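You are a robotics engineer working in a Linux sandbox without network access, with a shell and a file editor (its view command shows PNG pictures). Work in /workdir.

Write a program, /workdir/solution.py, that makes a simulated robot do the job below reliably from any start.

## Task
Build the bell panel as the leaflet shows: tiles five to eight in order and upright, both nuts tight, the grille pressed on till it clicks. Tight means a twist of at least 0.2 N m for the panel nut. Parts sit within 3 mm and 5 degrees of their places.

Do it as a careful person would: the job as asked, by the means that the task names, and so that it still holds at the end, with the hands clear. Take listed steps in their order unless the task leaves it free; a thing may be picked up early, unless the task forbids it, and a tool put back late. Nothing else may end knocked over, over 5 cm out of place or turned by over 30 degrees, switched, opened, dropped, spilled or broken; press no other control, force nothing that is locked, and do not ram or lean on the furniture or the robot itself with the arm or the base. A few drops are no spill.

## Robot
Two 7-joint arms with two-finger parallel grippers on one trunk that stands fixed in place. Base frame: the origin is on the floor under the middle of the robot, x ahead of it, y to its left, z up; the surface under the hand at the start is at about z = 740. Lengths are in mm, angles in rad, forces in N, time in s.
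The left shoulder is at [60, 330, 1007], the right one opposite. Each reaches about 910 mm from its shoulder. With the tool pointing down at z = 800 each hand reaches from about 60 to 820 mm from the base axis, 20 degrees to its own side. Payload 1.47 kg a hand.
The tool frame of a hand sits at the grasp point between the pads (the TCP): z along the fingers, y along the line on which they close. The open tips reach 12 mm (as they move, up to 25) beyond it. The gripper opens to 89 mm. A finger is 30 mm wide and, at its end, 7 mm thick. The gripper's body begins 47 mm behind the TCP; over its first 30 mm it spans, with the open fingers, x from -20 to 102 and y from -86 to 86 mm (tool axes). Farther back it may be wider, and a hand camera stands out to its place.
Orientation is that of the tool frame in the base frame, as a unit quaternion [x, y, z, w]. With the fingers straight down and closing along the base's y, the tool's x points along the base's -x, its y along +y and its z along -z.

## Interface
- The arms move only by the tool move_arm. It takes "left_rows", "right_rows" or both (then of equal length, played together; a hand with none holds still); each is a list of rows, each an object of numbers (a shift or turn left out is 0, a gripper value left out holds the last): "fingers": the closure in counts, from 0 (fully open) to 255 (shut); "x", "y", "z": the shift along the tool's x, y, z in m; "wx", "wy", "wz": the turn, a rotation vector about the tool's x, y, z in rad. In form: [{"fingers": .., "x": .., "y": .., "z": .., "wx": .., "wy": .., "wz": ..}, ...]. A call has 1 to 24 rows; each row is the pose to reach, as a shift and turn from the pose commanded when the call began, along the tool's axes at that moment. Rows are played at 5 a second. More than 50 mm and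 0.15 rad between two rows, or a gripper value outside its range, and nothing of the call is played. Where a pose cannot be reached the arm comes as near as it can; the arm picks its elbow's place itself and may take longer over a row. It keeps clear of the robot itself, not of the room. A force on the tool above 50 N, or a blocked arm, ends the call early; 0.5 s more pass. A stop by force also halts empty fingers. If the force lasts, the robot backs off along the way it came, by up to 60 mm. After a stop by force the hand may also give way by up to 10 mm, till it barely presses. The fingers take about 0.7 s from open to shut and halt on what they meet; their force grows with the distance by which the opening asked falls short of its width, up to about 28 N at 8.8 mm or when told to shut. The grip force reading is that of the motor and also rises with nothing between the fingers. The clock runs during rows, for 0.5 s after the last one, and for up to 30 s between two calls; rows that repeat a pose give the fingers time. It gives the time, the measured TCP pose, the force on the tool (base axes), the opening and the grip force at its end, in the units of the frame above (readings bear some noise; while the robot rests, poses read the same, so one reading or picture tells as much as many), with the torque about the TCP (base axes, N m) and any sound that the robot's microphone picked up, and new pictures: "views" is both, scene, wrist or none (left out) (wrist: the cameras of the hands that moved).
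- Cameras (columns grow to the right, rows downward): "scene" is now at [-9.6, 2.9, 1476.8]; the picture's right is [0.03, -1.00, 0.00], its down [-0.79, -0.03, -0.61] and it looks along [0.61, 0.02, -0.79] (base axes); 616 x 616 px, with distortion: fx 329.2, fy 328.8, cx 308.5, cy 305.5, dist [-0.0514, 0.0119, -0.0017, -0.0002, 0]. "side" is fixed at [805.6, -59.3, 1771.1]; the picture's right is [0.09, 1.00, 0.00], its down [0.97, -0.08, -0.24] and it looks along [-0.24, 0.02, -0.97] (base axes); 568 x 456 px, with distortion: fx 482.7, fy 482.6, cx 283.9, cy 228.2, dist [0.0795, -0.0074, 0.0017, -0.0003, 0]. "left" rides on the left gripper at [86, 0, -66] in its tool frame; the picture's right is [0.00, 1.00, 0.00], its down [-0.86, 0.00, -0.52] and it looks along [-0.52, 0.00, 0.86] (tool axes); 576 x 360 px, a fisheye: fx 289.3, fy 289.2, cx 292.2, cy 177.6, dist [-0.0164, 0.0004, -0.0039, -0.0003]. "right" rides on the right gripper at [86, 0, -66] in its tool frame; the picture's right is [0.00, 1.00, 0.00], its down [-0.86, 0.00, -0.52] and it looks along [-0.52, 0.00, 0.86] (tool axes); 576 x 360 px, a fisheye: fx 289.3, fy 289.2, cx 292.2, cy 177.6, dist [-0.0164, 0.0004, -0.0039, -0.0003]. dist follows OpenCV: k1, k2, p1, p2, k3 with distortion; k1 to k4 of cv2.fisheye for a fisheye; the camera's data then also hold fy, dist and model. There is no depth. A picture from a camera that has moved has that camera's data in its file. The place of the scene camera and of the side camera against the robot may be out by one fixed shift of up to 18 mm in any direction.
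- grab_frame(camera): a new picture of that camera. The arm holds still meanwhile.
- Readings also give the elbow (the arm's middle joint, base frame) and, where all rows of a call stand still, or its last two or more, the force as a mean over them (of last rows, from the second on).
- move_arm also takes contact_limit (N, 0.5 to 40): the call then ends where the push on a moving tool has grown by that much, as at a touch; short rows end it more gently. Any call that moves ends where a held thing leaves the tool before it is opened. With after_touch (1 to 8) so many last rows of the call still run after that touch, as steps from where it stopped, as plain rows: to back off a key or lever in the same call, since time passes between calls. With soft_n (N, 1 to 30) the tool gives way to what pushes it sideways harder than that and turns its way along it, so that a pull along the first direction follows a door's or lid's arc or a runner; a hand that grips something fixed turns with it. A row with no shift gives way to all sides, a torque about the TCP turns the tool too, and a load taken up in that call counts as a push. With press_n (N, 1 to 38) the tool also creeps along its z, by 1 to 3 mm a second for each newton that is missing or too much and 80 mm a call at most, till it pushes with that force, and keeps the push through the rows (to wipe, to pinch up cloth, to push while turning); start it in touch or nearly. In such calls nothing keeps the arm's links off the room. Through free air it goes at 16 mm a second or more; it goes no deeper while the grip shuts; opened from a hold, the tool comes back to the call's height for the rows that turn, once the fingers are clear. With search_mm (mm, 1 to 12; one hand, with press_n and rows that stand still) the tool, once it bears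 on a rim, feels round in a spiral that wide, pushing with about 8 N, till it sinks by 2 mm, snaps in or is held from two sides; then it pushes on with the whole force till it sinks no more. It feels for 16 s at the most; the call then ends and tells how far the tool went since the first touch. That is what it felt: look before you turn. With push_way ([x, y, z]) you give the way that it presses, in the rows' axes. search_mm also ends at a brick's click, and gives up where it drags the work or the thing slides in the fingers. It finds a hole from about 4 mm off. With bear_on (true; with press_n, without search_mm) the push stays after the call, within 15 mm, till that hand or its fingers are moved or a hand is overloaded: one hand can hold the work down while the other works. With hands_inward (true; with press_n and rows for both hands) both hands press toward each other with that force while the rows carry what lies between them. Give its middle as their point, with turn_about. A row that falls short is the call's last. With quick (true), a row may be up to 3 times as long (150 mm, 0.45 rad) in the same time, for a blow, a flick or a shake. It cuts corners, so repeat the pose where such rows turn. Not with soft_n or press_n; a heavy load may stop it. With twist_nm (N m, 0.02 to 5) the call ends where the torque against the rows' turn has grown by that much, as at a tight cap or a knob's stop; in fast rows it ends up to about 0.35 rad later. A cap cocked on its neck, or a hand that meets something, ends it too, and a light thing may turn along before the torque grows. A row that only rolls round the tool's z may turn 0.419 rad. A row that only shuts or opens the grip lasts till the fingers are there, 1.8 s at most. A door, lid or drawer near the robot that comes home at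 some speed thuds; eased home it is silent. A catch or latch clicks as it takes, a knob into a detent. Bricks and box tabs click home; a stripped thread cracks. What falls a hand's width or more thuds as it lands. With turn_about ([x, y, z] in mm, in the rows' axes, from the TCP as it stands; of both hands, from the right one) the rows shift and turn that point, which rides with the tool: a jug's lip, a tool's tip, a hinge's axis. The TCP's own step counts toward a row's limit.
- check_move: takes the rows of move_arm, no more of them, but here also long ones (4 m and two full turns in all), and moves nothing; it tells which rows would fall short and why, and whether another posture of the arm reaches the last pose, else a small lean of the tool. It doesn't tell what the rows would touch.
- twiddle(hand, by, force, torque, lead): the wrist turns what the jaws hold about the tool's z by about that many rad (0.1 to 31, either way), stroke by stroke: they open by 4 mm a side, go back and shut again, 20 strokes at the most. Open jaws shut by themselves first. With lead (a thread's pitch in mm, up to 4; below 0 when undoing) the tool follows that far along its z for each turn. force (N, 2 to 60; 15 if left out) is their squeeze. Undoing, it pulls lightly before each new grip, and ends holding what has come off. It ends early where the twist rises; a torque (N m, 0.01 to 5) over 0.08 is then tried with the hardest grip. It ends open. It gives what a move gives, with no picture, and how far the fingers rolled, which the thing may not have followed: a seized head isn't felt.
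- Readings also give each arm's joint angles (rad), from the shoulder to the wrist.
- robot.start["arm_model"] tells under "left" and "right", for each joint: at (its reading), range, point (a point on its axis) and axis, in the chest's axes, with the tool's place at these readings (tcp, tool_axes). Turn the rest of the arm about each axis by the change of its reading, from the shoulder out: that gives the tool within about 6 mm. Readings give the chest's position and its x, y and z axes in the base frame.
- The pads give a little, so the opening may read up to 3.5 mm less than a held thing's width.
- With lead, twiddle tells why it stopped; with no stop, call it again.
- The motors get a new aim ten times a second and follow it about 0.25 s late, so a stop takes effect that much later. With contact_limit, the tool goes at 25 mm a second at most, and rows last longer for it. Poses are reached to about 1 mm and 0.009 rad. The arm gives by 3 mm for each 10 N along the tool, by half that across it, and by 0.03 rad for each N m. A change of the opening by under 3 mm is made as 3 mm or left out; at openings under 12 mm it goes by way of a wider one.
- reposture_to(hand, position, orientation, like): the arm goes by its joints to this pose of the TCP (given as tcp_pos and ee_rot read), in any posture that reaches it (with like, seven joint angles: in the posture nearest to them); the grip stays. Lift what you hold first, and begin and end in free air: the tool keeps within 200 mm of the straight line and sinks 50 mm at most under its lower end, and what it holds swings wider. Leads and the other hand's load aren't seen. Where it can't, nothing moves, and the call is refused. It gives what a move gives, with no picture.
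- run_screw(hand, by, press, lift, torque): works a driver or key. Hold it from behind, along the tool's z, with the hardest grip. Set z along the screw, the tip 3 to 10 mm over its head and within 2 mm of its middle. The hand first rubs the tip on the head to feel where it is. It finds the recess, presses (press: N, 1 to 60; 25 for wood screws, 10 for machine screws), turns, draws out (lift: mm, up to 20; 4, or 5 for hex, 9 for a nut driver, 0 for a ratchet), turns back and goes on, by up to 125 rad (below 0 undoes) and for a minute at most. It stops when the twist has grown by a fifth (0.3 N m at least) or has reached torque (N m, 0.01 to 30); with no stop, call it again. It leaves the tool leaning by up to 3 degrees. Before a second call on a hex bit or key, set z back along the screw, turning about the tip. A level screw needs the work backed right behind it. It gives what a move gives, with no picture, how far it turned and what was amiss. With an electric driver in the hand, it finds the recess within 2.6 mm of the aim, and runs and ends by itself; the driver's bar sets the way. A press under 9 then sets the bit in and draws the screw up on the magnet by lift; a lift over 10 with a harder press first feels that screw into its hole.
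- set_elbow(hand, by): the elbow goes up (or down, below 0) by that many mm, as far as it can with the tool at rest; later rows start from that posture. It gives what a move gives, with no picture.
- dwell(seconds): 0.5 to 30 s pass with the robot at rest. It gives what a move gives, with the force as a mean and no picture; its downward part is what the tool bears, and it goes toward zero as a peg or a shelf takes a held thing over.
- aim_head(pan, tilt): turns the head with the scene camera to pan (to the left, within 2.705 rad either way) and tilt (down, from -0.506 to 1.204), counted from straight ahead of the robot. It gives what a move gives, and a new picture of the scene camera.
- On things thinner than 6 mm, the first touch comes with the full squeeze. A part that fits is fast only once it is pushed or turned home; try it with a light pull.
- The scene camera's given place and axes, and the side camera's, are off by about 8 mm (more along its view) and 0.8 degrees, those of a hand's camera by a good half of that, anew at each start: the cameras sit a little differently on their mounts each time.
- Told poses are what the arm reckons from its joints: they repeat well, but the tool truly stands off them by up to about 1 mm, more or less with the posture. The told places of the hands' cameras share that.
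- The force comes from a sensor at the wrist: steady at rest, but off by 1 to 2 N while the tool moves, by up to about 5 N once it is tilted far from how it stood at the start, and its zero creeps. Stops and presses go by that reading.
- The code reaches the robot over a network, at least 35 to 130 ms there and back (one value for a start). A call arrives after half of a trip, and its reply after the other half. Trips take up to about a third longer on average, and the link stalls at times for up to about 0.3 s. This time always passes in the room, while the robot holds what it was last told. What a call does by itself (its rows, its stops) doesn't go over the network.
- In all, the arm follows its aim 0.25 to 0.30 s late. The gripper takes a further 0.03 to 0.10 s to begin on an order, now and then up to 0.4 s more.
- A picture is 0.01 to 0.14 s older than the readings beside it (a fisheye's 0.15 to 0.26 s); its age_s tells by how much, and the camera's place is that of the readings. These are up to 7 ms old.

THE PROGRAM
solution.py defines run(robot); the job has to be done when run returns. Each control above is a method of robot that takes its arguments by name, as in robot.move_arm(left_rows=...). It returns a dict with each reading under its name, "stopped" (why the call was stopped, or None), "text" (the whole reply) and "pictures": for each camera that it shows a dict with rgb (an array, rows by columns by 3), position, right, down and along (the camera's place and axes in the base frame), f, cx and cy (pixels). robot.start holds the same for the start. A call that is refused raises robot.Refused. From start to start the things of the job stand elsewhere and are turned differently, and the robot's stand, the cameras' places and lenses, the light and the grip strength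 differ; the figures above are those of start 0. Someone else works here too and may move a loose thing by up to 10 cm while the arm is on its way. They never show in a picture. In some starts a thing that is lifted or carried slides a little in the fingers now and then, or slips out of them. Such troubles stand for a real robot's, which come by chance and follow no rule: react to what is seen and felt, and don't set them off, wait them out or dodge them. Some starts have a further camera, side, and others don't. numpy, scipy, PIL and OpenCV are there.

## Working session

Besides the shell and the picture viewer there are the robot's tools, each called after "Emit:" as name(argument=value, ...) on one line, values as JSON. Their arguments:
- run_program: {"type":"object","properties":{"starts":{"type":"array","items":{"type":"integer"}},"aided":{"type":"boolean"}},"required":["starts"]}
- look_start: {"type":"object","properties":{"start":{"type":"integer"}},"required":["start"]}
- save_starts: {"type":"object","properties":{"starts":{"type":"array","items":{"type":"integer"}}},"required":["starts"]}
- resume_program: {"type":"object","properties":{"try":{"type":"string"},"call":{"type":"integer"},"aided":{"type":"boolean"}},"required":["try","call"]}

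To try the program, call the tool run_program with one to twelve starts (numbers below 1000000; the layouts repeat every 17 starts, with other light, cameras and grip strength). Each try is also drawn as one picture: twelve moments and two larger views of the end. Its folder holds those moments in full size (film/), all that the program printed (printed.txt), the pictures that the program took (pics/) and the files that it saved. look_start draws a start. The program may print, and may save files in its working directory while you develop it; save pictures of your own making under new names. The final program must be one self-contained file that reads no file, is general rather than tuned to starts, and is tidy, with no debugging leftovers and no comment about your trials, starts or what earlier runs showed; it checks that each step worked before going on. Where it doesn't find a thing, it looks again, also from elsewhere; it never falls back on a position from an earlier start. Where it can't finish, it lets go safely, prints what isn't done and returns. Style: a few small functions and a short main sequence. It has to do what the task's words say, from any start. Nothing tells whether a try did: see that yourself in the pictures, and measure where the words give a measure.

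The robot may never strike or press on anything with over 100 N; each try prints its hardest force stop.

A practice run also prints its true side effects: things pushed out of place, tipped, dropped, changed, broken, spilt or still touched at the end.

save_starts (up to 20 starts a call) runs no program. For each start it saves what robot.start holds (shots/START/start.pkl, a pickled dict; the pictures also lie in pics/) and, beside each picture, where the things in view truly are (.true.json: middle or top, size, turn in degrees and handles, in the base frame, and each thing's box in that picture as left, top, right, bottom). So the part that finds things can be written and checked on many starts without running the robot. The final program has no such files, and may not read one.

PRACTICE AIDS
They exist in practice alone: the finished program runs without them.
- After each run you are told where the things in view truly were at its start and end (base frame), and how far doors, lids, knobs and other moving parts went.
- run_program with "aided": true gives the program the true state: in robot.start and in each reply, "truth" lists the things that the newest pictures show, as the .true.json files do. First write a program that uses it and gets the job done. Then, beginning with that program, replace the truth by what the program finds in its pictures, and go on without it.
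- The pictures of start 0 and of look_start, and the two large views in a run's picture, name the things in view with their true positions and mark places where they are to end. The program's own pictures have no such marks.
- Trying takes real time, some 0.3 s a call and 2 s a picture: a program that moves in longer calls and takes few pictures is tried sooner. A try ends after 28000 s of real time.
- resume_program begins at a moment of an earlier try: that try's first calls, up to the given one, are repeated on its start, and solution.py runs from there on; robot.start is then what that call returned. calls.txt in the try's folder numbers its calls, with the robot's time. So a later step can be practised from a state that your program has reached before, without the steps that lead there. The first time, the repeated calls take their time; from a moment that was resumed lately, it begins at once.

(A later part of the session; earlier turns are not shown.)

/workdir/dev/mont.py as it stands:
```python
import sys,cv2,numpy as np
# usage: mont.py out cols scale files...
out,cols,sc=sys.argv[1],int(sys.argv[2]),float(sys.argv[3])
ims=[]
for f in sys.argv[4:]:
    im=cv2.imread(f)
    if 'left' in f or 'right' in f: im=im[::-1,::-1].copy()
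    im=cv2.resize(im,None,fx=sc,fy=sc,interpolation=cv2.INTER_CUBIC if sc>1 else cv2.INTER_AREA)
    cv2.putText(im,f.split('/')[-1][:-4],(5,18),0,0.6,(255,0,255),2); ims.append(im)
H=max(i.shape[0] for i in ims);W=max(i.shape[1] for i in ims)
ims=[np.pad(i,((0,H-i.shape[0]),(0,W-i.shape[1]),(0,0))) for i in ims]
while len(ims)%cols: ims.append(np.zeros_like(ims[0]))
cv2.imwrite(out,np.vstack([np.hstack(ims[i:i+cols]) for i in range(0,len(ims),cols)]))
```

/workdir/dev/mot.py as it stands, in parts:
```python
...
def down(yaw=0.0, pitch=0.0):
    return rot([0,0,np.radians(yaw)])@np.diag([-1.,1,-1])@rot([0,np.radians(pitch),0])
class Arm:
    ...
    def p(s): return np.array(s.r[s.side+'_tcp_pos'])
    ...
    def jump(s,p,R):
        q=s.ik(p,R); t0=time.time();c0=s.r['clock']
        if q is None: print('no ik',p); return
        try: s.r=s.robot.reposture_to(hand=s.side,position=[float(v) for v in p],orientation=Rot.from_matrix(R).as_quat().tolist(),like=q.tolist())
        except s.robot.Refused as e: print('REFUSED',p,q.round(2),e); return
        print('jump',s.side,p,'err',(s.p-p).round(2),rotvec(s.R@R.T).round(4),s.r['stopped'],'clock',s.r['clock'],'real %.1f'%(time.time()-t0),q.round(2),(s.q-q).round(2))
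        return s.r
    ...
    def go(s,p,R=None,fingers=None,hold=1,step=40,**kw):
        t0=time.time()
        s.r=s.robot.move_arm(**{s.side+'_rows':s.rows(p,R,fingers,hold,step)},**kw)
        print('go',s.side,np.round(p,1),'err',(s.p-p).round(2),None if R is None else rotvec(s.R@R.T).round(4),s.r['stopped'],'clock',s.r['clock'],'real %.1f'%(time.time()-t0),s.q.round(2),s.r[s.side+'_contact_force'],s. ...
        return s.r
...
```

```bash
cd /workdir; cut -c1-230 runs/007_start0/log.txt
```

```text
jump left [290, 320, 1000] err [-0.6  0.2 -0.2] [-0.0007 -0.0027  0.0045] None clock 2.0 real 1.7 [ 0.04 -0.9   0.    2.65  0.    1.39 -2.05] [-0.03 -0.01  0.02  0.    0.02  0.   -0.02]
jump right [440, -150, 830] err [-0.4  0.1 -0.6] [-0.004  0.004  0.004] None clock 4.0 real 1.6 [ 0.44  0.06  0.    2.41 -0.    0.67 -2.7 ] [ 0.19  0.   -0.18 -0.    0.02  0.   -0.02]
go right [ 440 -150  790] err [0.2 0.  0.5] [ 0.006 -0.006 -0.006] None clock 5.7 real 1.2 [ 0.62  0.16 -0.17  2.44  0.06  0.54 -2.74] [0.0, -0.1, -0.1] 88.8
go right [ 440 -150  755] err [ 0.5  0.1 21.1] [ 0.006 -0.006 -0.006] stopped in row 6 (right hand): the force on the tool changed by as much as was asked; the commanded pose now lies on the row's line, as far along as the tool go
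0 88.8 [ 440.5 -149.9  776.1] [-0.1, -0.1, 0.1] clock: 7.3
left_tcp_pos: [289.7, 320.0, 999.9]
left_ee_rot: [-0.5, 0.866, -0.001, 0.0]
left_contact_
   dwell [440.8, -149.7, 776.4] [0.2, 0.1, 0.7]
go right [ 440 -150  790] err [-0.4 -0.7 -0.2] [0.    0.002 0.006] None clock 10.0 real 2.3 [ 0.61  0.16 -0.16  2.43  0.05  0.55 -2.74] [0.0, -0.3, -0.2] 68.1
go right [ 440 -150  755] err [-0.2  0.2 28.4] [0.002 0.002 0.006] stopped in row 4 (right hand): the force on the tool changed by as much as was asked; the commanded pose now lies on the row's line, as far along as the tool got c
60 68.1 [ 439.8 -149.8  783.4] [-0.6, -0.6, 1.6] clock: 11.3
left_tcp_pos: [289.7, 320.0, 999.9]
left_ee_rot: [-0.5, 0.866, -0.001, 0.0]
left_contact
   dwell [439.9, -149.8, 783.4] [0.0, -0.3, 0.5]
go right [ 440 -150  790] err [ 0.  -0.8 -0.2] [ 0.002 -0.006 -0.004] None clock 13.9 real 1.9 [ 0.61  0.16 -0.16  2.44  0.04  0.54 -2.73] [0.1, 0.1, -0.3] 50.8
go right [ 440 -150  755] err [ 0.1 -0.6 31.9] [ 0.002 -0.006 -0.004] stopped in row 3 (right hand): the force on the tool changed by as much as was asked; the commanded pose now lies on the row's line, as far along as the tool go
110 50.8 [ 440.1 -150.6  786.9] [0.4, -0.3, 0.1] clock: 15.1
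left_tcp_pos: [289.7, 320.0, 1000.0]
left_ee_rot: [-0.5, 0.866, -0.001, 0.0]
left_contac
   dwell [440.1, -150.6, 786.8] [-0.1, -0.2, 1.0]
go right [ 440 -150  790] err [ 0.5  0.7 -0.2] [ 0.002  0.002 -0.002] None clock 17.7 real 2.2 [ 0.6   0.17 -0.16  2.43  0.06  0.55 -2.74] [0.1, -0.1, 0.0] 36.8
go right [ 440 -150  755] err [ 0.4  0.7 33.4] [ 0.004  0.002 -0.002] stopped in row 2 (right hand): the force on the tool changed by as much as was asked; the commanded pose now lies on the row's line, as far along as the tool go
150 36.8 [ 440.4 -149.3  788.4] [-0.3, -0.6, 1.4] clock: 18.8
left_tcp_pos: [289.7, 320.0, 999.9]
left_ee_rot: [-0.5, 0.866, -0.001, 0.0]
left_contact
   dwell [440.5, -149.3, 788.5] [-0.2, -0.2, 0.5]
go right [ 440 -150  790] err [-0.5 -0.2 -0.4] [-0.006  0.002 -0.002] None clock 21.4 real 2.6 [ 0.61  0.16 -0.16  2.43  0.04  0.56 -2.72] [0.1, -0.2, -0.1] 26.0
go right [ 440 -150  755] err [-0.3  0.  34.2] [-0.006  0.    -0.002] stopped in row 2 (right hand): the force on the tool changed by as much as was asked; the commanded pose now lies on the row's line, as far along as the tool go
180 26.0 [ 439.7 -150.   789.2] [-0.7, -0.5, 1.7] clock: 22.4
left_tcp_pos: [289.6, 320.0, 1000.0]
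left_ee_rot: [-0.5, 0.866, -0.001, 0.0]
left_contac
   dwell [439.7, -150.0, 789.3] [-0.4, -0.4, 1.3]
go right [ 440 -150  790] err [-0.4  0.  -0.6] [0.004 0.    0.006] None clock 25.1 real 3.8 [ 0.6   0.16 -0.15  2.43  0.05  0.55 -2.75] [0.1, 0.1, 0.0] 18.9
go right [ 440 -150  755] err [-0.3  0.  34.3] [0.004 0.    0.006] stopped in row 2 (right hand): the force on the tool changed by as much as was asked; the commanded pose now lies on the row's line, as far along as the tool got c
200 18.9 [ 439.7 -150.   789.3] [-0.7, -0.1, 1.3] clock: 26.1
left_tcp_pos: [289.8, 320.0, 999.9]
left_ee_rot: [-0.5, 0.866, -0.001, 0.0]
left_contact
   dwell [439.8, -150.0, 789.3] [-0.2, -0.2, 0.1]
go right [ 440 -150  790] err [-0.2 -0.4 -0.5] [-0.006  0.    -0.002] None clock 28.8 real 2.0 [ 0.6   0.16 -0.16  2.43  0.04  0.56 -2.73] [0.0, 0.0, 0.1] 12.0
go right [ 440 -150  755] err [ 0.  -0.7 26.8] [-0.006  0.002 -0.002] stopped in row 4 (right hand): the force on the tool changed by as much as was asked; the commanded pose now lies on the row's line, as far along as the tool go
220 12.0 [ 440.  -150.7  781.8] [-0.2, -0.2, 0.1] clock: 30.1
left_tcp_pos: [289.6, 320.0, 1000.0]
left_ee_rot: [-0.5, 0.866, -0.001, 0.0]
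left_contac
   dwell [440.3, -150.5, 782.0] [0.0, -0.1, -0.1]
go right [ 440 -150  790] err [ 0.5  0.4 -0.2] [ 0.004  0.    -0.002] None clock 32.8 real 1.4 [ 0.59  0.16 -0.15  2.43  0.05  0.55 -2.74] [0.1, 0.0, -0.2] 0.0
go right [ 440 -150  755] err [-0.7  0.2 21.8] [ 0.004  0.    -0.002] stopped in row 5 (right hand): the force on the tool changed by as much as was asked; the commanded pose now lies on the row's line, as far along as the tool go
255 0.0 [ 439.3 -149.8  776.8] [0.1, -0.2, -0.1] clock: 34.4
left_tcp_pos: [289.7, 320.0, 999.9]
left_ee_rot: [-0.5, 0.866, -0.001, 0.0]
left_contact
   dwell [439.5, -149.8, 776.7] [-0.1, -0.2, 0.2]
go right [ 440 -150  830] err [-0.1 -0.4  0. ] [-0.002 -0.006  0.006] None clock 36.7 real 1.5 [ 0.58  0.06 -0.14  2.41  0.01  0.67 -2.71] [-0.1, -0.2, -0.2] 0.0
```

```bash
cd /workdir; cat > dev/t1.py <<'E'
import sys,json,pickle; sys.path.insert(0,'/workdir/dev')
from mot import *
import builtins
LOG=open('log.txt','w')
builtins_print=builtins.print
def pr(*a): builtins_print(*a,file=LOG,flush=True)
builtins.print=pr
def counts(w): return int(np.clip(np.interp(w,[0,8.1,18.9,36.8,54.1,72,88.8],[255,230,200,150,100,50,0]),0,255))
def tip(w): return np.interp(w,[0,26,37,51,68,89],[24.9,25.2,24.4,22.9,19.4,12.1])
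def truth(robot):
    T=robot.start['truth']; T=T['things'] if isinstance(T,dict) else T
    return list({(t['name'],tuple(t['centre'])):t for t in T}.values())
def pick(A,c,top,yaw,w,depth=6.5,z=860):
    A.jump([c[0],c[1],z],down(yaw))
    zz=top-depth+tip(w)
    A.go([c[0],c[1],top+35],down(yaw),fingers=counts(w+14),hold=3)
    A.go([c[0],c[1],zz],down(yaw),contact_limit=4,step=5,views='wrist')
    A.go(A.p,None,fingers=255,hold=3)
    A.go([c[0],c[1],z],down(yaw),views='wrist')
    return zz
def insert(A,c,yaw,rimz,w,z=860):
    A.jump([c[0],c[1],z],down(yaw))
    A.go([c[0],c[1],rimz+4],down(yaw),hold=2,views='wrist')
    r=A.go([c[0],c[1],rimz-22],down(yaw),contact_limit=4,step=4)
    print('  SUNK',rimz-A.p[2])
    if rimz-A.p[2]<4:
        A.r=r=A.robot.move_arm(**{A.side+'_rows':[dict(z=0.)]*4},press_n=8,search_mm=4)
        print(r['text']); print('  SUNK',rimz-A.p[2],A.p-[c[0],c[1],0])
    A.go(A.p,None,fingers=counts(w+8),hold=3)
    A.go([c[0],c[1],z],down(yaw),views='wrist')
E
cat > solution.py <<'E'
import sys; sys.path.insert(0,'/workdir/dev')
from t1 import *
def run(robot):
    L,R=Arm(robot,'left'),Arm(robot,'right'); T=truth(robot)
    get=lambda n:[t for t in T if n in t['name'] and t.get('tilt')==0]
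    cx,cy,_=get('case')[0]['centre']; at=lambda x,y:[cx+y,cy-x]
    L.jump([290,320,1000],down(60))
    for name,dest,w,A in [('door speaker',(0,-6),40,R),('lamp',(0,36),12,R),('five',(-90,20),20,L),('six',(-52,20),20,L),('seven',(52,20),20,L),('eight',(90,20),20,L)]+[(i,(x,-22),16,L) for i,x in enumerate((-90,-52,52))]:
        if name=='five': R.jump([290,-320,1000],down(-60))
        t=get(name)[0] if isinstance(name,str) else get('button')[name]; print('=====',t)
        top=t['foot_top_z'][1]; h=t['size'][2]
        y0,y1=(t['yaw'],-90) if w in(12,20) else (0,0)
        if np.cos(np.radians(y0))<0: y0+=180;y1+=180
        zz=pick(A,t['centre'],top,y0,w)
        insert(A,at(*dest),y1,zz-(top-h)+776,w)
E
```

```text
(no output)
```

Emit:
run_program(starts=[0], aided=true)

```text
start 0: the program ran to its end; ended at 189 s after 92 calls; force stops 0; side effects: none; picture: runs/008_start0/film.png
truly, at the start (base frame, mm): door speaker middle [629.0, -231.0, 763.0], turned 46.0 degrees; panel lamp middle [634.0, -379.0, 752.0], turned 165.0 degrees; flat five tile middle [383.0, 343.0, 763.0], turned 142.0 degrees; bell button middle [526.0, 277.0, 765.0], turned -151.0 degrees; flat six tile middle [497.0, 212.0, 763.0], turned 34.0 degrees; bell button middle [458.0, 303.0, 765.0], turned -175.0 degrees; flat seven tile middle [672.0, -8.0, 763.0], turned 57.0 degrees; bell button middle [427.0, 382.0, 750.0], turned 178.0 degrees; flat eight tile middle [446.0, 166.0, 763.0], turned 83.0 degrees; bell button middle [646.0, 239.0, 765.0], turned 13.0 degrees; bell face plate middle [435.0, 0.0, 768.0], turned -90.0 degrees; panel nut middle [428.0, -250.0, 758.0], turned 131.0 degrees; panel nut middle [481.0, -343.0, 758.0], turned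 -72.0 degrees; speaker grille middle [519.0, -206.0, 758.0], turned 178.0 degrees; brown work board middle [530.0, 0.0, 750.0], turned -90.0 degrees; bell panel case middle [585.0, 0.0, 774.0], turned -90.0 degrees
truly, at the end (base frame, mm): door speaker middle [579.0, 0.0, 775.0], turned 46.0 degrees; panel lamp middle [621.0, 0.0, 775.0], turned -90.0 degrees; flat five tile middle [606.0, 89.0, 775.0], turned -90.0 degrees; bell button middle [525.0, 277.0, 765.0], turned -148.0 degrees; flat six tile middle [435.0, 203.0, 763.0], turned 34.0 degrees; bell button middle [562.0, 52.0, 777.0], turned -175.0 degrees; flat seven tile middle [605.0, -53.0, 775.0], turned -90.0 degrees; bell button middle [427.0, 382.0, 750.0], turned 178.0 degrees; flat eight tile middle [605.0, -90.0, 775.0], turned -90.0 degrees; bell button middle [562.0, -52.0, 777.0], turned 12.0 degrees; bell face plate middle [435.0, 0.0, 768.0], turned -90.0 degrees; panel nut middle [428.0, -250.0, 758.0], turned 131.0 degrees; panel nut middle [481.0, -343.0, 758.0], turned -72.0 degrees; speaker grille middle [519.0, -206.0, 758.0], turned 178.0 degrees; bell panel case middle [585.0, 0.0, 774.0], turned -90.0 degrees; brown work board middle [530.0, 0.0, 750.0], turned -90.0 degrees
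truly, parts that move: letter box door of flat 7 turns from 0 (shut) to 88 (open) degrees: 0 at the start, 0 to 0 on the way, 0 at the end; letter box lock of flat 7 turns from 0 (shut) to 90 (open) degrees: 0 at the start, 0 to 0 on the way, 0 at the end; letter box door of flat 8 turns from 0 (shut) to 88 (open) degrees: 0 at the start, 0 to 0 on the way, 0 at the end; letter flap of flat 8 turns from 0 (shut) to 80 (open) degrees: -0 at the start, -0 to -0 on the way, -0 at the end
```

```bash
cd /workdir; grep -v "^jump" runs/008_start0/log.txt | sed -e 's/stopped in row.*got[^c]*c/STOP c/; s/clock.*real [0-9.]* \[[^]]*\]//' | cut -c1-170 | grep -v -e "^left_" -e "^right_" -e "^chest" -e "^head"
```

```text
===== {'name': 'door speaker', 'centre': [629.0, -231.0, 763.0], 'size': [40.0, 40.0, 22.0], 'yaw': 46.0, 'tilt': 0, 'foot_top_z': [752.0, 774.0]}
go right [ 629. -231.  809.] err [-0.2 -0.1  0.2] [ 0.    -0.006  0.002] None  [-0.1, -0.2, 0.2] 54.1
go right [ 629.  -231.   791.6] err [ 0.2  -0.1   0.22] [0.    0.004 0.002] None  [0.1, 0.0, 0.0] 54.1
go right [ 629.2 -231.1  791.8] err [0.  0.  0.2] None None  [0.2, 0.2, 0.4] 40.0
go right [ 629. -231.  860.] err [ 0.  -0.2 -0.5] [0.    0.    0.002] None  [0.2, 0.0, -0.2] 40.0
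go right [579.    0.  819.6] err [-0.9   1.2  -0.18] [0.    0.    0.002] None  [0.1, 0.1, -0.4] 40.0
go right [579.    0.  793.6] err [ 0.4   0.2  10.62] [ 0.    -0.002  0.002] STOP  [-0.1, -0.3, 0.3] 40.0
  SUNK 11.378571428571377
go right [5.794e+02 2.000e-01 8.042e+02] err [0. 0. 0.] None None  [-0.3, -0.2, 0.1] 48.3
go right [579.   0. 860.] err [-0.7 -0.4  0.4] [ 0.    -0.002 -0.006] None  [0.0, -0.1, -0.1] 48.3
===== {'name': 'panel lamp', 'centre': [634.0, -379.0, 752.0], 'size': [32.0, 12.0, 23.0], 'yaw': 165.0, 'tilt': 0, 'foot_top_z': [740.0, 763.0]}
go right [ 634. -379.  798.] err [ 1.1  0.5 -0.4] [ 0.0022  0.0017 -0.007 ] None  [0.2, -0.3, 0.0] 26.5
go right [ 634.  -379.   781.5] err [-0.2  -1.5   0.56] [-0.0079  0.001   0.0012] None  [0.1, 0.0, 0.0] 26.5
go right [ 633.8 -380.5  782.1] err [ 0.   0.  -0.1] None None  [0.0, 0.0, -0.1] 12.0
go right [ 634. -379.  860.] err [-0.5 -0.1  0.5] [0.0022 0.0017 0.0012] None  [-0.2, 0.0, 0.1] 12.0
go right [621.    0.  821.5] err [-0.2  -0.8   0.06] [-0.0014 -0.0014  0.    ] None  [0.0, -0.3, 0.1] 12.0
go right [621.    0.  795.5] err [ 0.3   0.3  12.56] [-0.0014 -0.0014  0.    ] STOP  [0.1, -0.1, 0.4] 12.0
  SUNK 9.438461538461524
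go right [6.213e+02 3.000e-01 8.081e+02] err [0.1 0.1 0. ] None None  [0.1, 0.1, 0.0] 21.2
go right [621.   0. 860.] err [-0.6 -0.1 -0.1] [-0.0014 -0.0014  0.    ] None  [0.1, 0.0, -0.1] 21.2
===== {'name': 'flat five tile', 'centre': [383.0, 343.0, 763.0], 'size': [26.0, 20.0, 23.0], 'yaw': 142.0, 'tilt': 0, 'foot_top_z': [752.0, 775.0]}
go left [383. 343. 810.] err [-0.4  0.   0.5] [-0.0013 -0.0038 -0.0012] None  [0.0, 0.1, -0.2] 34.0
go left [383.  343.  793.6] err [-0.1   0.2  -0.33] [-0.0007 -0.0019  0.0077] None  [0.0, -0.1, -0.4] 34.0
go left [382.9 343.2 793.3] err [0. 0. 0.] None None  [0.2, 0.1, 0.0] 20.0
go left [383. 343. 860.] err [ 0.  -0.3  0.2] [ 0.0007  0.0019 -0.003 ] None  [0.1, 0.1, -0.4] 20.0
go left [605.   90.  821.6] err [-0.6  -0.4  -0.33] [-0.0028  0.      0.    ] None  [-0.1, -0.2, 0.1] 20.0
go left [605.   90.  795.6] err [ 0.6  -0.4   9.87] [-0.0028  0.      0.    ] STOP  [-0.2, -0.2, 0.4] 20.0
  SUNK 12.13076923076926
go left [605.6  89.6 805.5] err [0. 0. 0.] None None  [-0.5, -0.2, 0.1] 28.1
go left [605.  90. 860.] err [-0.1  0.   0.5] [-0.0028  0.      0.    ] None  [-0.2, -0.2, 0.0] 28.1
===== {'name': 'flat six tile', 'centre': [497.0, 212.0, 763.0], 'size': [26.0, 20.0, 23.0], 'yaw': 34.0, 'tilt': 0, 'foot_top_z': [752.0, 775.0]}
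go left [497. 212. 810.] err [-0.2 -0.4  0.6] [0.0038 0.0012 0.0014] None  [-0.1, 0.0, 0.0] 34.0
go left [497.  212.  793.6] err [ 0.5  -0.2  -0.43] [-0.0038 -0.0012 -0.003 ] None  [0.0, 0.2, 0.0] 34.0
go left [497.5 211.8 793.2] err [-0.1  0.1  0. ] None None  [0.1, 0.0, -0.2] 0.0
go left [497. 212. 860.] err [-0.6  0.3  0.7] [-0.0019 -0.0006 -0.003 ] None  [0.0, -0.4, -0.2] 0.0
go left [605.   52.  821.6] err [-0.7   0.1   0.07] [ 0.0028 -0.0028  0.0071] None  [0.2, 0.0, -0.1] 0.0
go left [605.   52.  795.6] err [ 0.   -0.2   4.67] [ 0.0014 -0.0042 -0.0028] STOP  [-0.5, -0.1, 0.9] 0.0
  SUNK 17.330769230769306
go left [605.   51.8 800.3] err [0.3 0.  0.9] None None  [0.9, 0.4, 2.0] 27.6
go left [605.  52. 860.] err [-0.3  0.2 -1.1] [ 0.0014 -0.0042 -0.0028] None  [0.2, -0.2, 0.0] 28.1
===== {'name': 'flat seven tile', 'centre': [672.0, -8.0, 763.0], 'size': [26.0, 20.0, 23.0], 'yaw': 57.0, 'tilt': 0, 'foot_top_z': [752.0, 775.0]}
go left [672.  -8. 810.] err [ 0.  -0.1  0.3] [ 0.0027 -0.0008 -0.0022] None  [0.3, -0.4, -0.2] 34.0
go left [672.   -8.  793.6] err [ 0.4  -0.1   0.07] [-0.0062 -0.0011  0.0067] None  [-0.2, 0.1, -0.1] 34.0
go left [672.4  -8.1 793.7] err [-0.1  0.  -0.1] None None  [0.1, 0.1, 0.1] 20.0
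go left [672.  -8. 860.] err [-0.4 -0.1  0.5] [-0.0046  0.0043 -0.0022] None  [0.1, -0.2, -0.2] 20.0
go left [605.  -52.  821.6] err [ 0.3   0.3  -0.13] [-0.0028 -0.      0.0057] None  [-0.1, -0.4, -0.4] 20.0
go left [605.  -52.  795.6] err [-0.2  -0.4   9.67] [-0.      0.0028 -0.0028] STOP  [0.0, -0.1, 0.7] 20.0
  SUNK 12.330769230769306
go left [604.8 -52.4 805.3] err [ 0.1  0.  -0.1] None None  [0.1, -0.2, -0.3] 28.1
go left [605. -52. 860.] err [-0.3  0.   0.6] [-0.      0.0028 -0.0028] None  [0.0, -0.2, 0.2] 28.1
===== {'name': 'flat eight tile', 'centre': [446.0, 166.0, 763.0], 'size': [26.0, 20.0, 23.0], 'yaw': 83.0, 'tilt': 0, 'foot_top_z': [752.0, 775.0]}
go left [446. 166. 810.] err [ 0.2  0.2 -0.1] [0.     0.     0.0005] None  [0.3, -0.3, 0.0] 34.0
go left [446.  166.  793.6] err [-0.2   0.1   0.27] [0.     0.     0.0005] None  [-0.2, -0.1, 0.0] 34.0
go left [445.8 166.1 793.9] err [-0.1  0.1 -0.1] None None  [0.0, -0.2, 0.2] 20.0
go left [446. 166. 860.] err [ 0.  -0.6  0.2] [0.     0.     0.0005] None  [0.1, -0.5, -0.4] 20.0
go left [605.  -90.  821.6] err [-0.2  -0.5   0.17] [-0.0014 -0.0014 -0.    ] None  [0.1, -0.2, -0.7] 20.0
go left [605.  -90.  795.6] err [ 0.1  -0.4  10.17] [-0.0014 -0.0014 -0.    ] STOP  [-0.1, 0.1, 0.7] 20.0
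  SUNK 11.830769230769306
go left [605.1 -90.4 805.8] err [-0.1  0.9 -0.2] None None  [0.3, -0.5, 0.0] 28.1
go left [605. -90. 860.] err [ 0.  -0.5  0.4] [ 0.  0. -0.] None  [0.3, -0.5, -0.1] 28.1
===== {'name': 'bell button', 'centre': [526.0, 277.0, 765.0], 'size': [20.0, 20.0, 26.0], 'yaw': -151.0, 'tilt': 0, 'foot_top_z': [752.0, 777.0]}
go left [526. 277. 812.] err [ 0.1 -0.2  0.3] [-0.002  0.002 -0.006] None  [0.0, 0.0, -0.1] 30.8
go left [526.  277.  795.6] err [ 0.2   0.4  -0.88] [0.008 0.002 0.002] None  [0.1, -0.3, -0.1] 30.8
go left [526.2 277.4 794.7] err [0.1 0.  0.3] None None  [0.3, -0.1, 0.1] 16.1
go left [526. 277. 860.] err [-0.4 -0.4  0.5] [-0.002 -0.004  0.002] stopped in row 3 (left hand): the held thing left the tool; the commanded pose is now the measured on
go left [563.   90.  824.6] err [ 0.1  -2.    0.42] [-0.002  0.006  0.002] None  [0.1, -0.2, -0.2] 0.0
go left [563.   90.  798.6] err [ 0.4  -0.2   1.72] [ 0.006 -0.002 -0.006] STOP  [0.1, -0.2, 0.1] 0.0
  SUNK 20.28461538461545
go left [563.4  89.8 800.3] err [0.5 0.4 0.9] None None  [1.2, 0.5, 2.4] 23.7
go left [563.  90. 860.] err [ 0.1 -0.4 -0.6] [-0.002  0.004  0.002] None  [0.3, -0.2, -0.1] 23.9
===== {'name': 'bell button', 'centre': [458.0, 303.0, 765.0], 'size': [20.0, 20.0, 26.0], 'yaw': -175.0, 'tilt': 0, 'foot_top_z': [752.0, 777.0]}
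go left [458. 303. 812.] err [ 0.4 -0.6  0.3] [ 0.    -0.002 -0.004] None  [-0.1, 0.0, -0.3] 29.9
go left [458.  303.  795.6] err [0.5  3.   1.12] [ 0.008 -0.004  0.01 ] None  [0.2, -0.1, -0.1] 29.9
go left [458.5 306.  796.7] err [-0.1  0.3  0.3] None None  [-0.1, -0.6, 1.5] 16.1
go left [458. 303. 860.] err [ 0.2 -2.6 -1. ] [-0.01   0.    -0.006] None  [0.1, -0.1, -0.4] 16.1
go left [563.   52.  824.6] err [-0.6   0.2   0.02] [-0.002 -0.002 -0.002] None  [0.1, -0.2, 0.0] 16.1
go left [563.   52.  798.6] err [-0.1   0.9  10.22] [ 0.    -0.002  0.002] STOP  [0.6, -0.1, 0.9] 16.1
  SUNK 11.78461538461545
go left [562.9  52.9 808.8] err [-0.2 -0.2 -0.1] None None  [0.5, -0.2, -0.1] 24.4
go left [563.  52. 860.] err [ 0.  -0.5  0.2] [0.002 0.    0.004] None  [0.1, -0.1, -0.2] 24.4
===== {'name': 'bell button', 'centre': [646.0, 239.0, 765.0], 'size': [20.0, 20.0, 26.0], 'yaw': 13.0, 'tilt': 0, 'foot_top_z': [752.0, 777.0]}
go left [646. 239. 812.] err [-0.8 -0.4  0.4] [ 0.002  0.002 -0.006] None  [0.1, 0.0, 0.0] 30.8
go left [646.  239.  795.6] err [ 1.3  -0.5   0.22] [-0.006 -0.008  0.004] None  [0.1, -0.1, 0.1] 30.4
go left [647.3 238.5 795.8] err [ 0.  -0.1 -0.1] None None  [0.3, -0.2, 0.0] 15.6
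go left [646. 239. 860.] err [0.  0.3 0.8] [ 0.002  0.004 -0.006] None  [0.1, -0.4, -0.5] 15.6
go left [563.  -52.  824.6] err [-0.1  -0.7   1.32] [-0.006 -0.002 -0.002] None  [0.1, 0.1, -0.1] 15.6
go left [563.  -52.  798.6] err [0.6  0.   9.02] [0.002 0.006 0.006] STOP  [1.5, 0.1, 0.5] 15.6
  SUNK 12.984615384615381
go left [563.6 -52.  807.6] err [-1.  -0.1 -0.1] None None  [0.5, -0.1, 0.1] 24.8
go left [563. -52. 860.] err [0.1 0.4 0.5] [-0.002  0.    -0.002] None  [0.1, 0.0, 0.0] 24.8
```

```bash
cd /workdir; cat > solution.py <<'E'
import sys; sys.path.insert(0,'/workdir/dev')
from t1 import *
def run(robot):
    L,R=Arm(robot,'left'),Arm(robot,'right')
    cx,cy=585,0; at=lambda x,y:[cx+y,cy-x]
    zz=pick(L,[435,203],775,34,20); insert(L,at(-52,20),-90,zz-752+776,20)
    zz=pick(L,[525,277],778,0,16); insert(L,at(-90,-22),0,zz-752+776,16)
    L.jump([290,320,1000],down(60))
    R.jump([429,0,860],down(90)); R.go(R.p,None,fingers=counts(65),hold=3,views='wrist')
    zz=766+tip(49)
    R.go([429,0,zz],down(90),contact_limit=4,step=8,views='wrist')
    R.go(R.p,None,fingers=255,hold=3,views='wrist')
    R.go([429,0,zz+50],down(90),step=15,hold=3,views='wrist'); print(R.r['right_ft_torque'])
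    R.go([579,0,zz+50],down(90),step=25,hold=3,views='wrist')
    R.go([579,0,zz+39],down(90),step=25,hold=3,views='both')
    R.go([579,0,zz+12],down(90),contact_limit=6,step=3,views='both'); print('rest',R.p[2]-zz-16,R.r['right_ft_torque'])
E
```

```text
(no output)
```

Emit:
resume_program(try="008_start0", call=92, aided=true)

```text
start 0: the program ran to its end; ended at 253 s after 29 calls; force stops 0; side effects: bp face is still touched; picture: runs/009_start0/film.png
truly, at the start (base frame, mm): door speaker middle [629.0, -231.0, 763.0], turned 46.0 degrees; panel lamp middle [634.0, -379.0, 752.0], turned 165.0 degrees; flat five tile middle [383.0, 343.0, 763.0], turned 142.0 degrees; bell button middle [526.0, 277.0, 765.0], turned -151.0 degrees; flat six tile middle [497.0, 212.0, 763.0], turned 34.0 degrees; bell button middle [458.0, 303.0, 765.0], turned -175.0 degrees; flat seven tile middle [672.0, -8.0, 763.0], turned 57.0 degrees; bell button middle [427.0, 382.0, 750.0], turned 178.0 degrees; flat eight tile middle [446.0, 166.0, 763.0], turned 83.0 degrees; bell button middle [646.0, 239.0, 765.0], turned 13.0 degrees; bell face plate middle [435.0, 0.0, 768.0], turned -90.0 degrees; panel nut middle [428.0, -250.0, 758.0], turned 131.0 degrees; panel nut middle [481.0, -343.0, 758.0], turned -72.0 degrees; speaker grille middle [519.0, -206.0, 758.0], turned 178.0 degrees; brown work board middle [530.0, 0.0, 750.0], turned -90.0 degrees; bell panel case middle [585.0, 0.0, 774.0], turned -90.0 degrees
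truly, at the end (base frame, mm): door speaker middle [579.0, 0.0, 775.0], turned 46.0 degrees; panel lamp middle [621.0, 0.0, 775.0], turned -90.0 degrees; flat five tile middle [606.0, 89.0, 775.0], turned -90.0 degrees; bell button middle [563.0, 90.0, 777.0], turned -148.0 degrees; flat six tile middle [605.0, 52.0, 775.0], turned -90.0 degrees; bell button middle [563.0, 52.0, 777.0], turned -175.0 degrees; flat seven tile middle [605.0, -53.0, 775.0], turned -90.0 degrees; bell button middle [427.0, 382.0, 750.0], turned 178.0 degrees; flat eight tile middle [605.0, -90.0, 775.0], turned -90.0 degrees; bell button middle [562.0, -52.0, 777.0], turned 12.0 degrees; bell face plate middle [585.0, 0.0, 784.0], turned -90.0 degrees; panel nut middle [428.0, -250.0, 758.0], turned 131.0 degrees; panel nut middle [481.0, -343.0, 758.0], turned -72.0 degrees; speaker grille middle [519.0, -206.0, 758.0], turned 178.0 degrees; bell panel case middle [585.0, 0.0, 774.0], turned -90.0 degrees; brown work board middle [530.0, 0.0, 750.0], turned -90.0 degrees
truly, parts that move: letter box door of flat 7 turns from 0 (shut) to 88 (open) degrees: 0 at the start, 0 to 0 on the way, 0 at the end; letter box lock of flat 7 turns from 0 (shut) to 90 (open) degrees: 0 at the start, 0 to 0 on the way, 0 at the end; letter box door of flat 8 turns from 0 (shut) to 88 (open) degrees: 0 at the start, 0 to 0 on the way, 0 at the end; letter flap of flat 8 turns from 0 (shut) to 80 (open) degrees: -0 at the start, -0 to -0 on the way, -0 at the end
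```

```bash
cd /workdir; cat > dev/lg.sh <<'E'
grep -v "^jump" runs/$1/log.txt | sed -e 's/stopped in row.*got[^c]*c/STOP c/; s/clock.*real [0-9.]* \[[^]]*\]//' | cut -c1-${2:-170} | grep -v -e "^left_" -e "^right_" -e "^chest" -e "^head"
E
sh dev/lg.sh 009_start0 | tail -12; ls runs/009_start0/pics/*.png | tail -12; python dev/mont.py pics/m0.png 2 1.4 $(ls runs/009_start0/pics/*right.png | tail -6)
```

```text
  SUNK 12.78461538461545
go left [563.5  89.8 807.8] err [ 0.  -0.1  0.1] None None  [0.2, 0.1, -0.1] 24.8
go left [563  90 860] err [-0.5  0.4  0.3] [ 0.     0.006 -0.002] None  [0.4, 0.0, -0.1] 24.8
go right [4.293e+02 3.000e-01 8.596e+02] err [-0.1 -0.1  0.1] None None  [0.2, -0.2, 0.0] 65.1
go right [429.    0.  789.1] err [-0.2  -0.3   0.49] [ 0.0028 -0.      0.0028] None  [0.4, -0.3, 0.2] 65.1
go right [ 4.288e+02 -3.000e-01  7.896e+02] err [ 0.  -0.1  0.2] None None  [-0.4, -0.6, 1.1] 48.8
go right [429.    0.  839.1] err [-0.3   0.2  -0.21] [ 0.0028 -0.      0.0014] None  [0.1, 0.0, -2.5] 48.8
[-0.02, 0.05, -0.01]
go right [579.    0.  839.1] err [ 0.6  -0.4  -0.31] [ 0.0028 -0.      0.0014] None  [0.1, -0.2, -2.2] 48.8
go right [579.    0.  828.1] err [-0.4   0.6   0.29] [-0.0057  0.      0.0028] None  [0.2, -0.2, -2.6] 48.8
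go right [579.    0.  801.1] err [0.4  0.1  4.89] [ 0.      0.0028 -0.0028] STOP  [-0.6, -0.3, -1.8] 48.8
rest 0.8857142857142435 [0.04, 0.02, 0.05]
runs/009_start0/pics/137_left.png
runs/009_start0/pics/139_left.png
runs/009_start0/pics/143_left.png
runs/009_start0/pics/146_right.png
runs/009_start0/pics/148_right.png
runs/009_start0/pics/149_right.png
runs/009_start0/pics/150_right.png
runs/009_start0/pics/151_right.png
runs/009_start0/pics/152_right.png
runs/009_start0/pics/152_scene.png
runs/009_start0/pics/153_right.png
runs/009_start0/pics/153_scene.png
```

View /workdir/pics/m0.png

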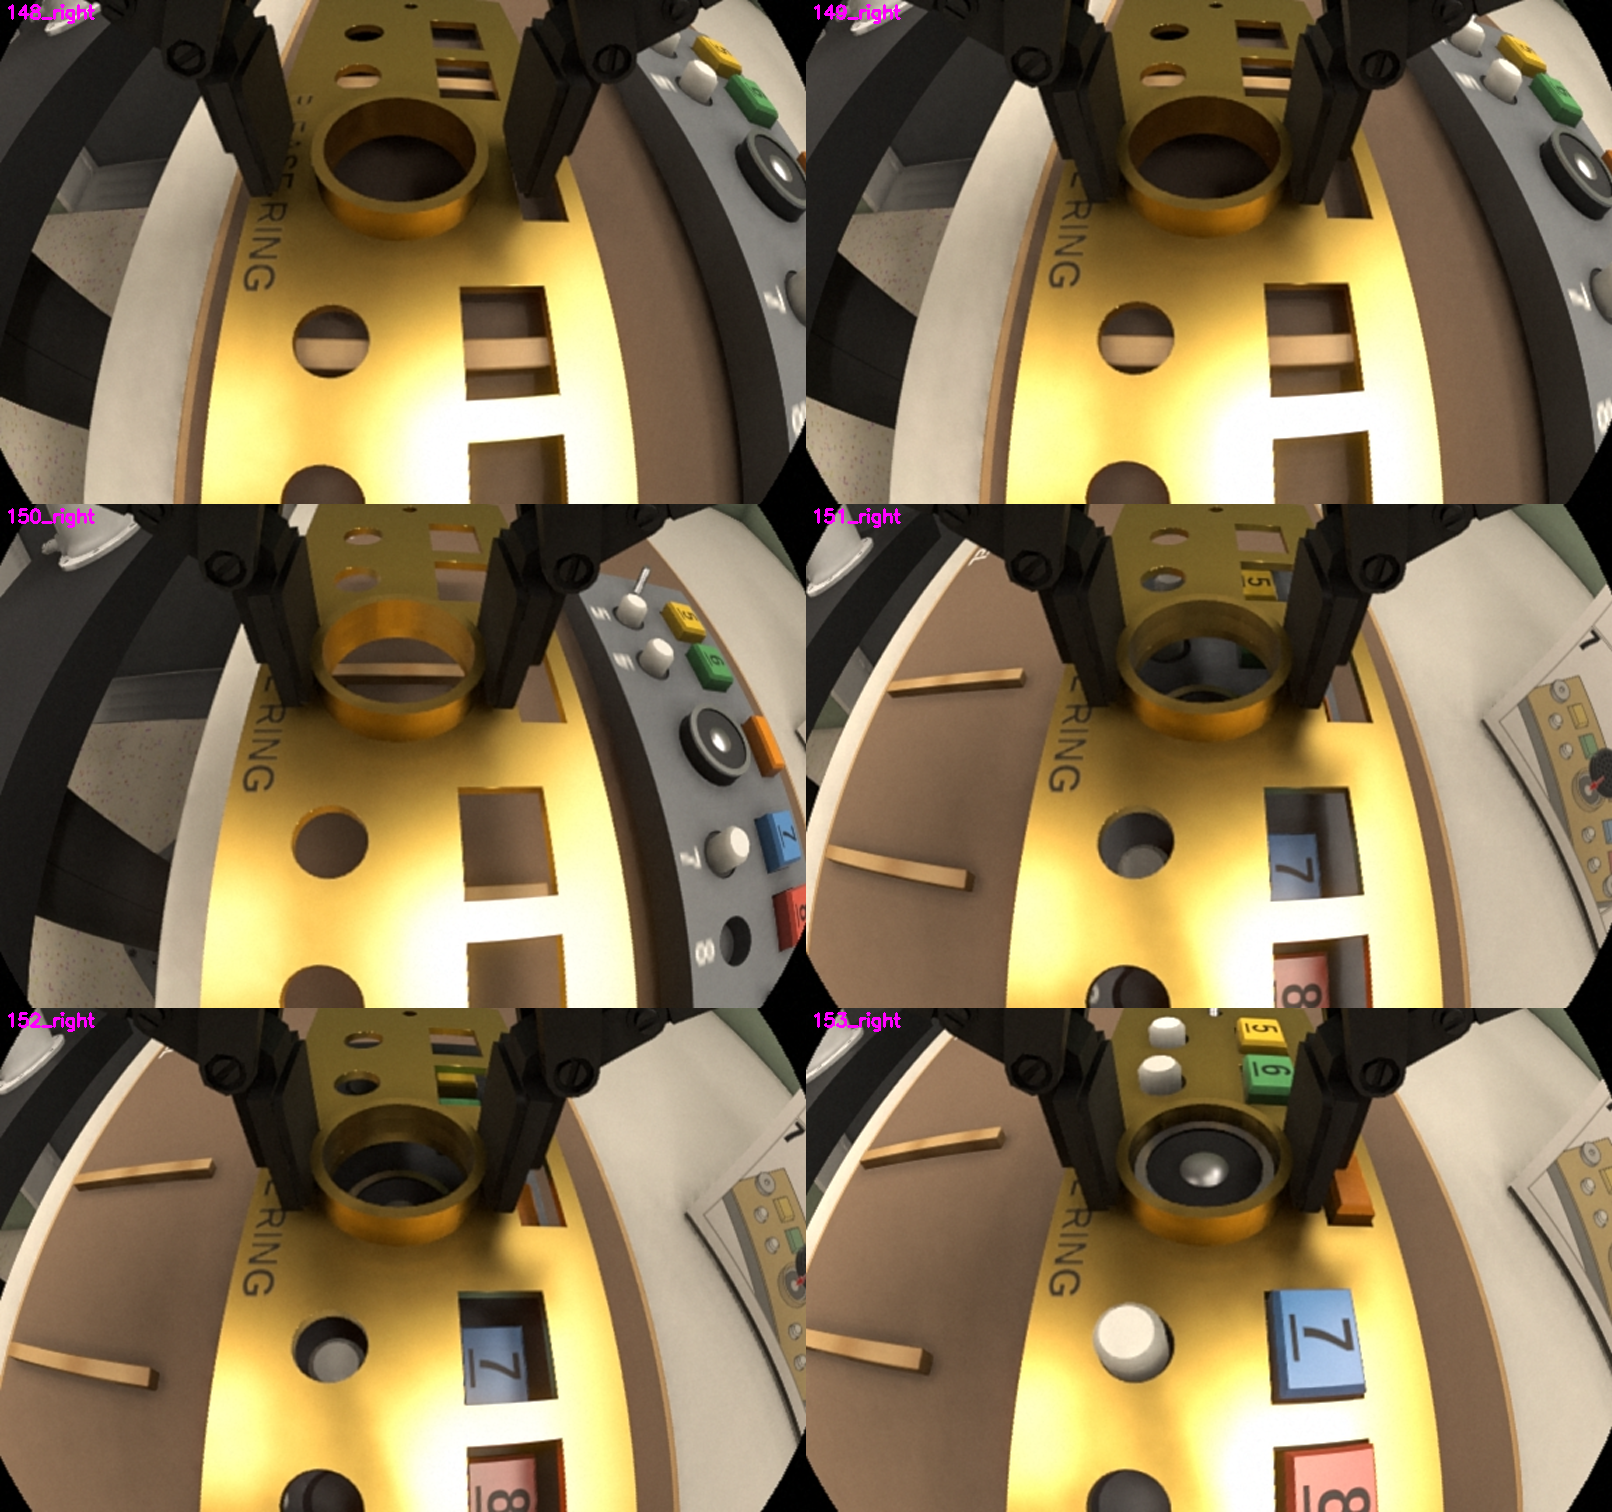

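```bash
cd /workdir; tail -3 runs/009_start0/calls.txt | cut -c1-100; cat > solution.py <<'E'
import sys; sys.path.insert(0,'/workdir/dev')
from t1 import *
def run(robot):
    L,R=Arm(robot,'left'),Arm(robot,'right')
    cx,cy=585,0; at=lambda x,y:[cx+y,cy-x]
    R.go(R.p,None,fingers=counts(55),hold=3); R.go(R.p+[0,0,50])
    for c,x,off in (([428,-250],122,0),([481,-343],-122,1.5)):
        zz=pick(R,c,765,0,26,depth=7)
        d=np.array(at(x,0))+[off,0]; rim=zz-752+797
        R.jump([*d,860],down(0)); R.go([*d,rim+4],down(0),hold=2,views='wrist')
        R.go([*d,rim-17],down(0),contact_limit=4,step=3,views='wrist'); print('  SUNK',rim-R.p[2])
        if rim-R.p[2]<2:
            R.r=r=robot.move_arm(right_rows=[dict(z=0.)]*4,press_n=8,search_mm=4)
            print(r['text']); print('  SUNK',rim-R.p[2],R.p-[*d,0])
        for k in range(3):
            t0=time.time(); R.r=r=robot.twiddle(hand='right',by=31,force=15,torque=0.3,lead=1.0)
            print(r['text'],time.time()-t0,r.keys()); print('  SUNK',rim-R.p[2],R.p-[*d,0],R.q,r['right_opening'])
            robot.grab_frame(camera='right')
            if r['stopped']: break
        R.go(R.p+[0,0,50],views='wrist')
E
```

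```text
119 249.2 s move_arm
120 250.6 s move_arm
121 253.4 s move_arm
```

Emit:
resume_program(try="009_start0", call=121, aided=true)

```text
start 0: the program ran to its end; ended at 593 s after 33 calls; force stops 0; side effects: none; picture: runs/010_start0/film.png
truly, at the start (base frame, mm): door speaker middle [629.0, -231.0, 763.0], turned 46.0 degrees; panel lamp middle [634.0, -379.0, 752.0], turned 165.0 degrees; flat five tile middle [383.0, 343.0, 763.0], turned 142.0 degrees; bell button middle [526.0, 277.0, 765.0], turned -151.0 degrees; flat six tile middle [497.0, 212.0, 763.0], turned 34.0 degrees; bell button middle [458.0, 303.0, 765.0], turned -175.0 degrees; flat seven tile middle [672.0, -8.0, 763.0], turned 57.0 degrees; bell button middle [427.0, 382.0, 750.0], turned 178.0 degrees; flat eight tile middle [446.0, 166.0, 763.0], turned 83.0 degrees; bell button middle [646.0, 239.0, 765.0], turned 13.0 degrees; bell face plate middle [435.0, 0.0, 768.0], turned -90.0 degrees; panel nut middle [428.0, -250.0, 758.0], turned 131.0 degrees; panel nut middle [481.0, -343.0, 758.0], turned -72.0 degrees; speaker grille middle [519.0, -206.0, 758.0], turned 178.0 degrees; brown work board middle [530.0, 0.0, 750.0], turned -90.0 degrees; bell panel case middle [585.0, 0.0, 774.0], turned -90.0 degrees
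truly, at the end (base frame, mm): door speaker middle [579.0, 0.0, 775.0], turned 46.0 degrees; panel lamp middle [621.0, 0.0, 775.0], turned -90.0 degrees; flat five tile middle [605.0, 90.0, 775.0], turned -90.0 degrees; bell button middle [563.0, 90.0, 777.0], turned -148.0 degrees; flat six tile middle [605.0, 52.0, 775.0], turned -90.0 degrees; bell button middle [562.0, 52.0, 777.0], turned -175.0 degrees; flat seven tile middle [605.0, -52.0, 775.0], turned -90.0 degrees; bell button middle [427.0, 382.0, 750.0], turned 178.0 degrees; flat eight tile middle [605.0, -90.0, 775.0], turned -88.0 degrees; bell button middle [562.0, -52.0, 777.0], turned 12.0 degrees; bell face plate middle [585.0, 0.0, 784.0], turned -90.0 degrees; panel nut middle [585.0, -122.0, 786.0], turned 119.0 degrees; panel nut middle [585.0, 122.0, 786.0], turned -84.0 degrees; speaker grille middle [519.0, -206.0, 758.0], turned 178.0 degrees; bell panel case middle [585.0, 0.0, 774.0], turned -90.0 degrees; brown work board middle [530.0, 0.0, 750.0], turned -90.0 degrees
truly, parts that move: letter box door of flat 8 turns from 0 (shut) to 88 (open) degrees: 0 at the start, 0 to 0 on the way, 0 at the end; letter flap of flat 8 turns from 0 (shut) to 80 (open) degrees: -0 at the start, -0 to -0 on the way, -0 at the end
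```

```bash
cd /workdir; sh dev/lg.sh 010_start0 420 | sed 's/dict_keys.*//' | tail -70;  tail -3 runs/010_start0/calls.txt; grep -m3 -A22 "^clock" runs/010_start0/log.txt | grep right_ | head -12
```

```text
go right [5.795e+02 1.000e-01 8.059e+02] err [ 0.  -0.1 -0.1] None None  [0.1, -0.2, 0.2] 55.7
go right [579.5   0.  855.8] err [ 0.2 -0.1  0.5] None None  [0.3, -0.2, 0.1] 55.7
go right [ 428 -250  800] err [-0.3 -1.   0.5] [-0.006  0.006  0.006] None  [0.4, -0.3, 0.2] 40.5
go right [ 428.  -250.   783.2] err [0.5 0.1 0.1] [ 0.004  0.    -0.004] None  [0.3, 0.0, -0.1] 40.5
go right [ 428.5 -249.9  783.3] err [0.1 0.  0.2] None None  [0.5, -0.2, 0.3] 25.5
go right [ 428 -250  860] err [-0.2  0.3 -0.1] [-0.004  0.     0.004] None  [0.4, -0.2, -0.2] 25.5
go right [ 585.  -122.   832.2] err [-0.5  1.1  0.3] [ 0.006  0.    -0.004] None  [-0.1, -0.4, -0.1] 25.5
go right [ 585.  -122.   811.2] err [0.1 0.4 6.2] [ 0.006  0.    -0.004] STOP  [0.6, -0.3, 0.0] 25.5
  SUNK 10.800000000000068
clock: 338.3
hardest press of base, trunk or arm so far: 45 N
fingers rolled: 21.118
strokes: 7 307.90991258621216 
  SUNK 15.200000000000045 [4.00e-01 6.00e-01 8.13e+02] [ 0.778  0.55  -0.459  1.819  0.335  0.845  2.44 ] 38.4
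clock: 398.5
hardest press of base, trunk or arm so far: 45 N
fingers rolled: 16.406
strokes: 6 223.74618101119995 
  SUNK 16.5 [-2.000e-01  3.000e-01  8.117e+02] [ 0.944  0.609 -0.654  1.813  0.48   0.88   3.058] 38.4
clock: 418.9
hardest press of base, trunk or arm so far: 45 N
fingers rolled: 0.367
strokes: 2
stopped: the twist at the wrist rose to the torque asked for 56.40877866744995 
  SUNK 16.40000000000009 [-5.000e-01  5.000e-01  8.118e+02] [ 0.499  0.506 -0.136  1.831  0.099  0.812  0.625] 38.4
go right [ 584.5 -121.5  861.8] err [-0.1 -0.5  0.2] None None  [0.1, 0.3, 0.0] 38.4
go right [ 481 -343  800] err [-0.2 -0.1  0.4] [-0.008  0.004 -0.006] None  [0.2, 0.2, 0.0] 38.4
go right [ 481.  -343.   783.2] err [-0.2 -0.1 -0.5] [ 0.004 -0.006  0.002] None  [0.1, 0.4, 0.0] 38.4
go right [ 480.8 -343.1  782.7] err [-0.1  0.   0.1] None None  [-0.2, 0.4, 0.2] 25.3
go right [ 481 -343  860] err [0.1 0.1 0.7] [0.004 0.004 0.002] None  [0.2, 0.7, -0.5] 25.3
go right [586.5 122.  832.2] err [-0.5 -0.2  0. ] [0.    0.    0.004] None  [0.1, 0.7, 0.0] 25.3
go right [586.5 122.  811.2] err [ 0.4  0.2 16.8] [0.    0.    0.004] STOP  [0.1, 0.1, 0.4] 25.3
  SUNK 0.20000000000004547
clock: 446.0
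right joints allow a turn about the tool's z of: [5.76, -0.698]
the right tool went since the first touch: [-3.8, -0.2, -11.2]
hardest press of base, trunk or arm so far: 45 N
stopped in row 4 (right hand): it sank and bears again, or is held from two sides; the commanded pose is now the measured one
  SUNK 11.400000000000091 [-2.900e+00  5.000e-01  8.168e+02]
clock: 509.8
hardest press of base, trunk or arm so far: 45 N
fingers rolled: 21.118
strokes: 7 116.38930535316467 
  SUNK 15.0 [-2.900e+00  1.000e-01  8.132e+02] [ 0.93   1.018 -0.412  0.998  0.361  1.194  2.845] 38.4
clock: 570.4
hardest press of base, trunk or arm so far: 45 N
fingers rolled: 15.708
strokes: 6 149.15223717689514 
  SUNK 16.600000000000023 [ -2.1   1.2 811.6] [ 0.894  1.019 -0.347  0.979  0.304  1.196  2.873] 38.4
clock: 592.0
hardest press of base, trunk or arm so far: 45 N
fingers rolled: 0.716
strokes: 2
stopped: the twist at the wrist rose to the torque asked for 43.09890151023865 
  SUNK 16.300000000000068 [-2.400e+00  5.000e-01  8.119e+02] [ 0.618  0.99   0.185  1.002 -0.182  1.168 -0.079] 38.4
go right [584.1 122.5 861.9] err [-0.6  0.6  0.6] None None  [0.4, 0.5, -0.3] 38.4
152 592.0 s twiddle
153 592.0 s grab_frame
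154 593.3 s move_arm
right_tcp_pos: [585.4, -121.4, 813.0]
right_ee_rot: [-0.415, 0.91, 0.007, 0.002]
right_contact_force: [0.2, -0.2, 0.0]
right_mean force: [0.1, -0.17, -0.05]
right_ft_torque: [0.01, 0.04, 0.0]
right_opening: 38.4
right_finger_force: 0.1
right_joint angles: [0.778, 0.55, -0.459, 1.819, 0.335, 0.845, 2.44]
right_elbow: [214.0, -211.0, 1232.1]
right_tcp_pos: [584.8, -121.7, 811.7]
right_ee_rot: [-0.073, 0.997, 0.004, 0.0]
right_contact_force: [-0.1, 0.3, 0.2]
```

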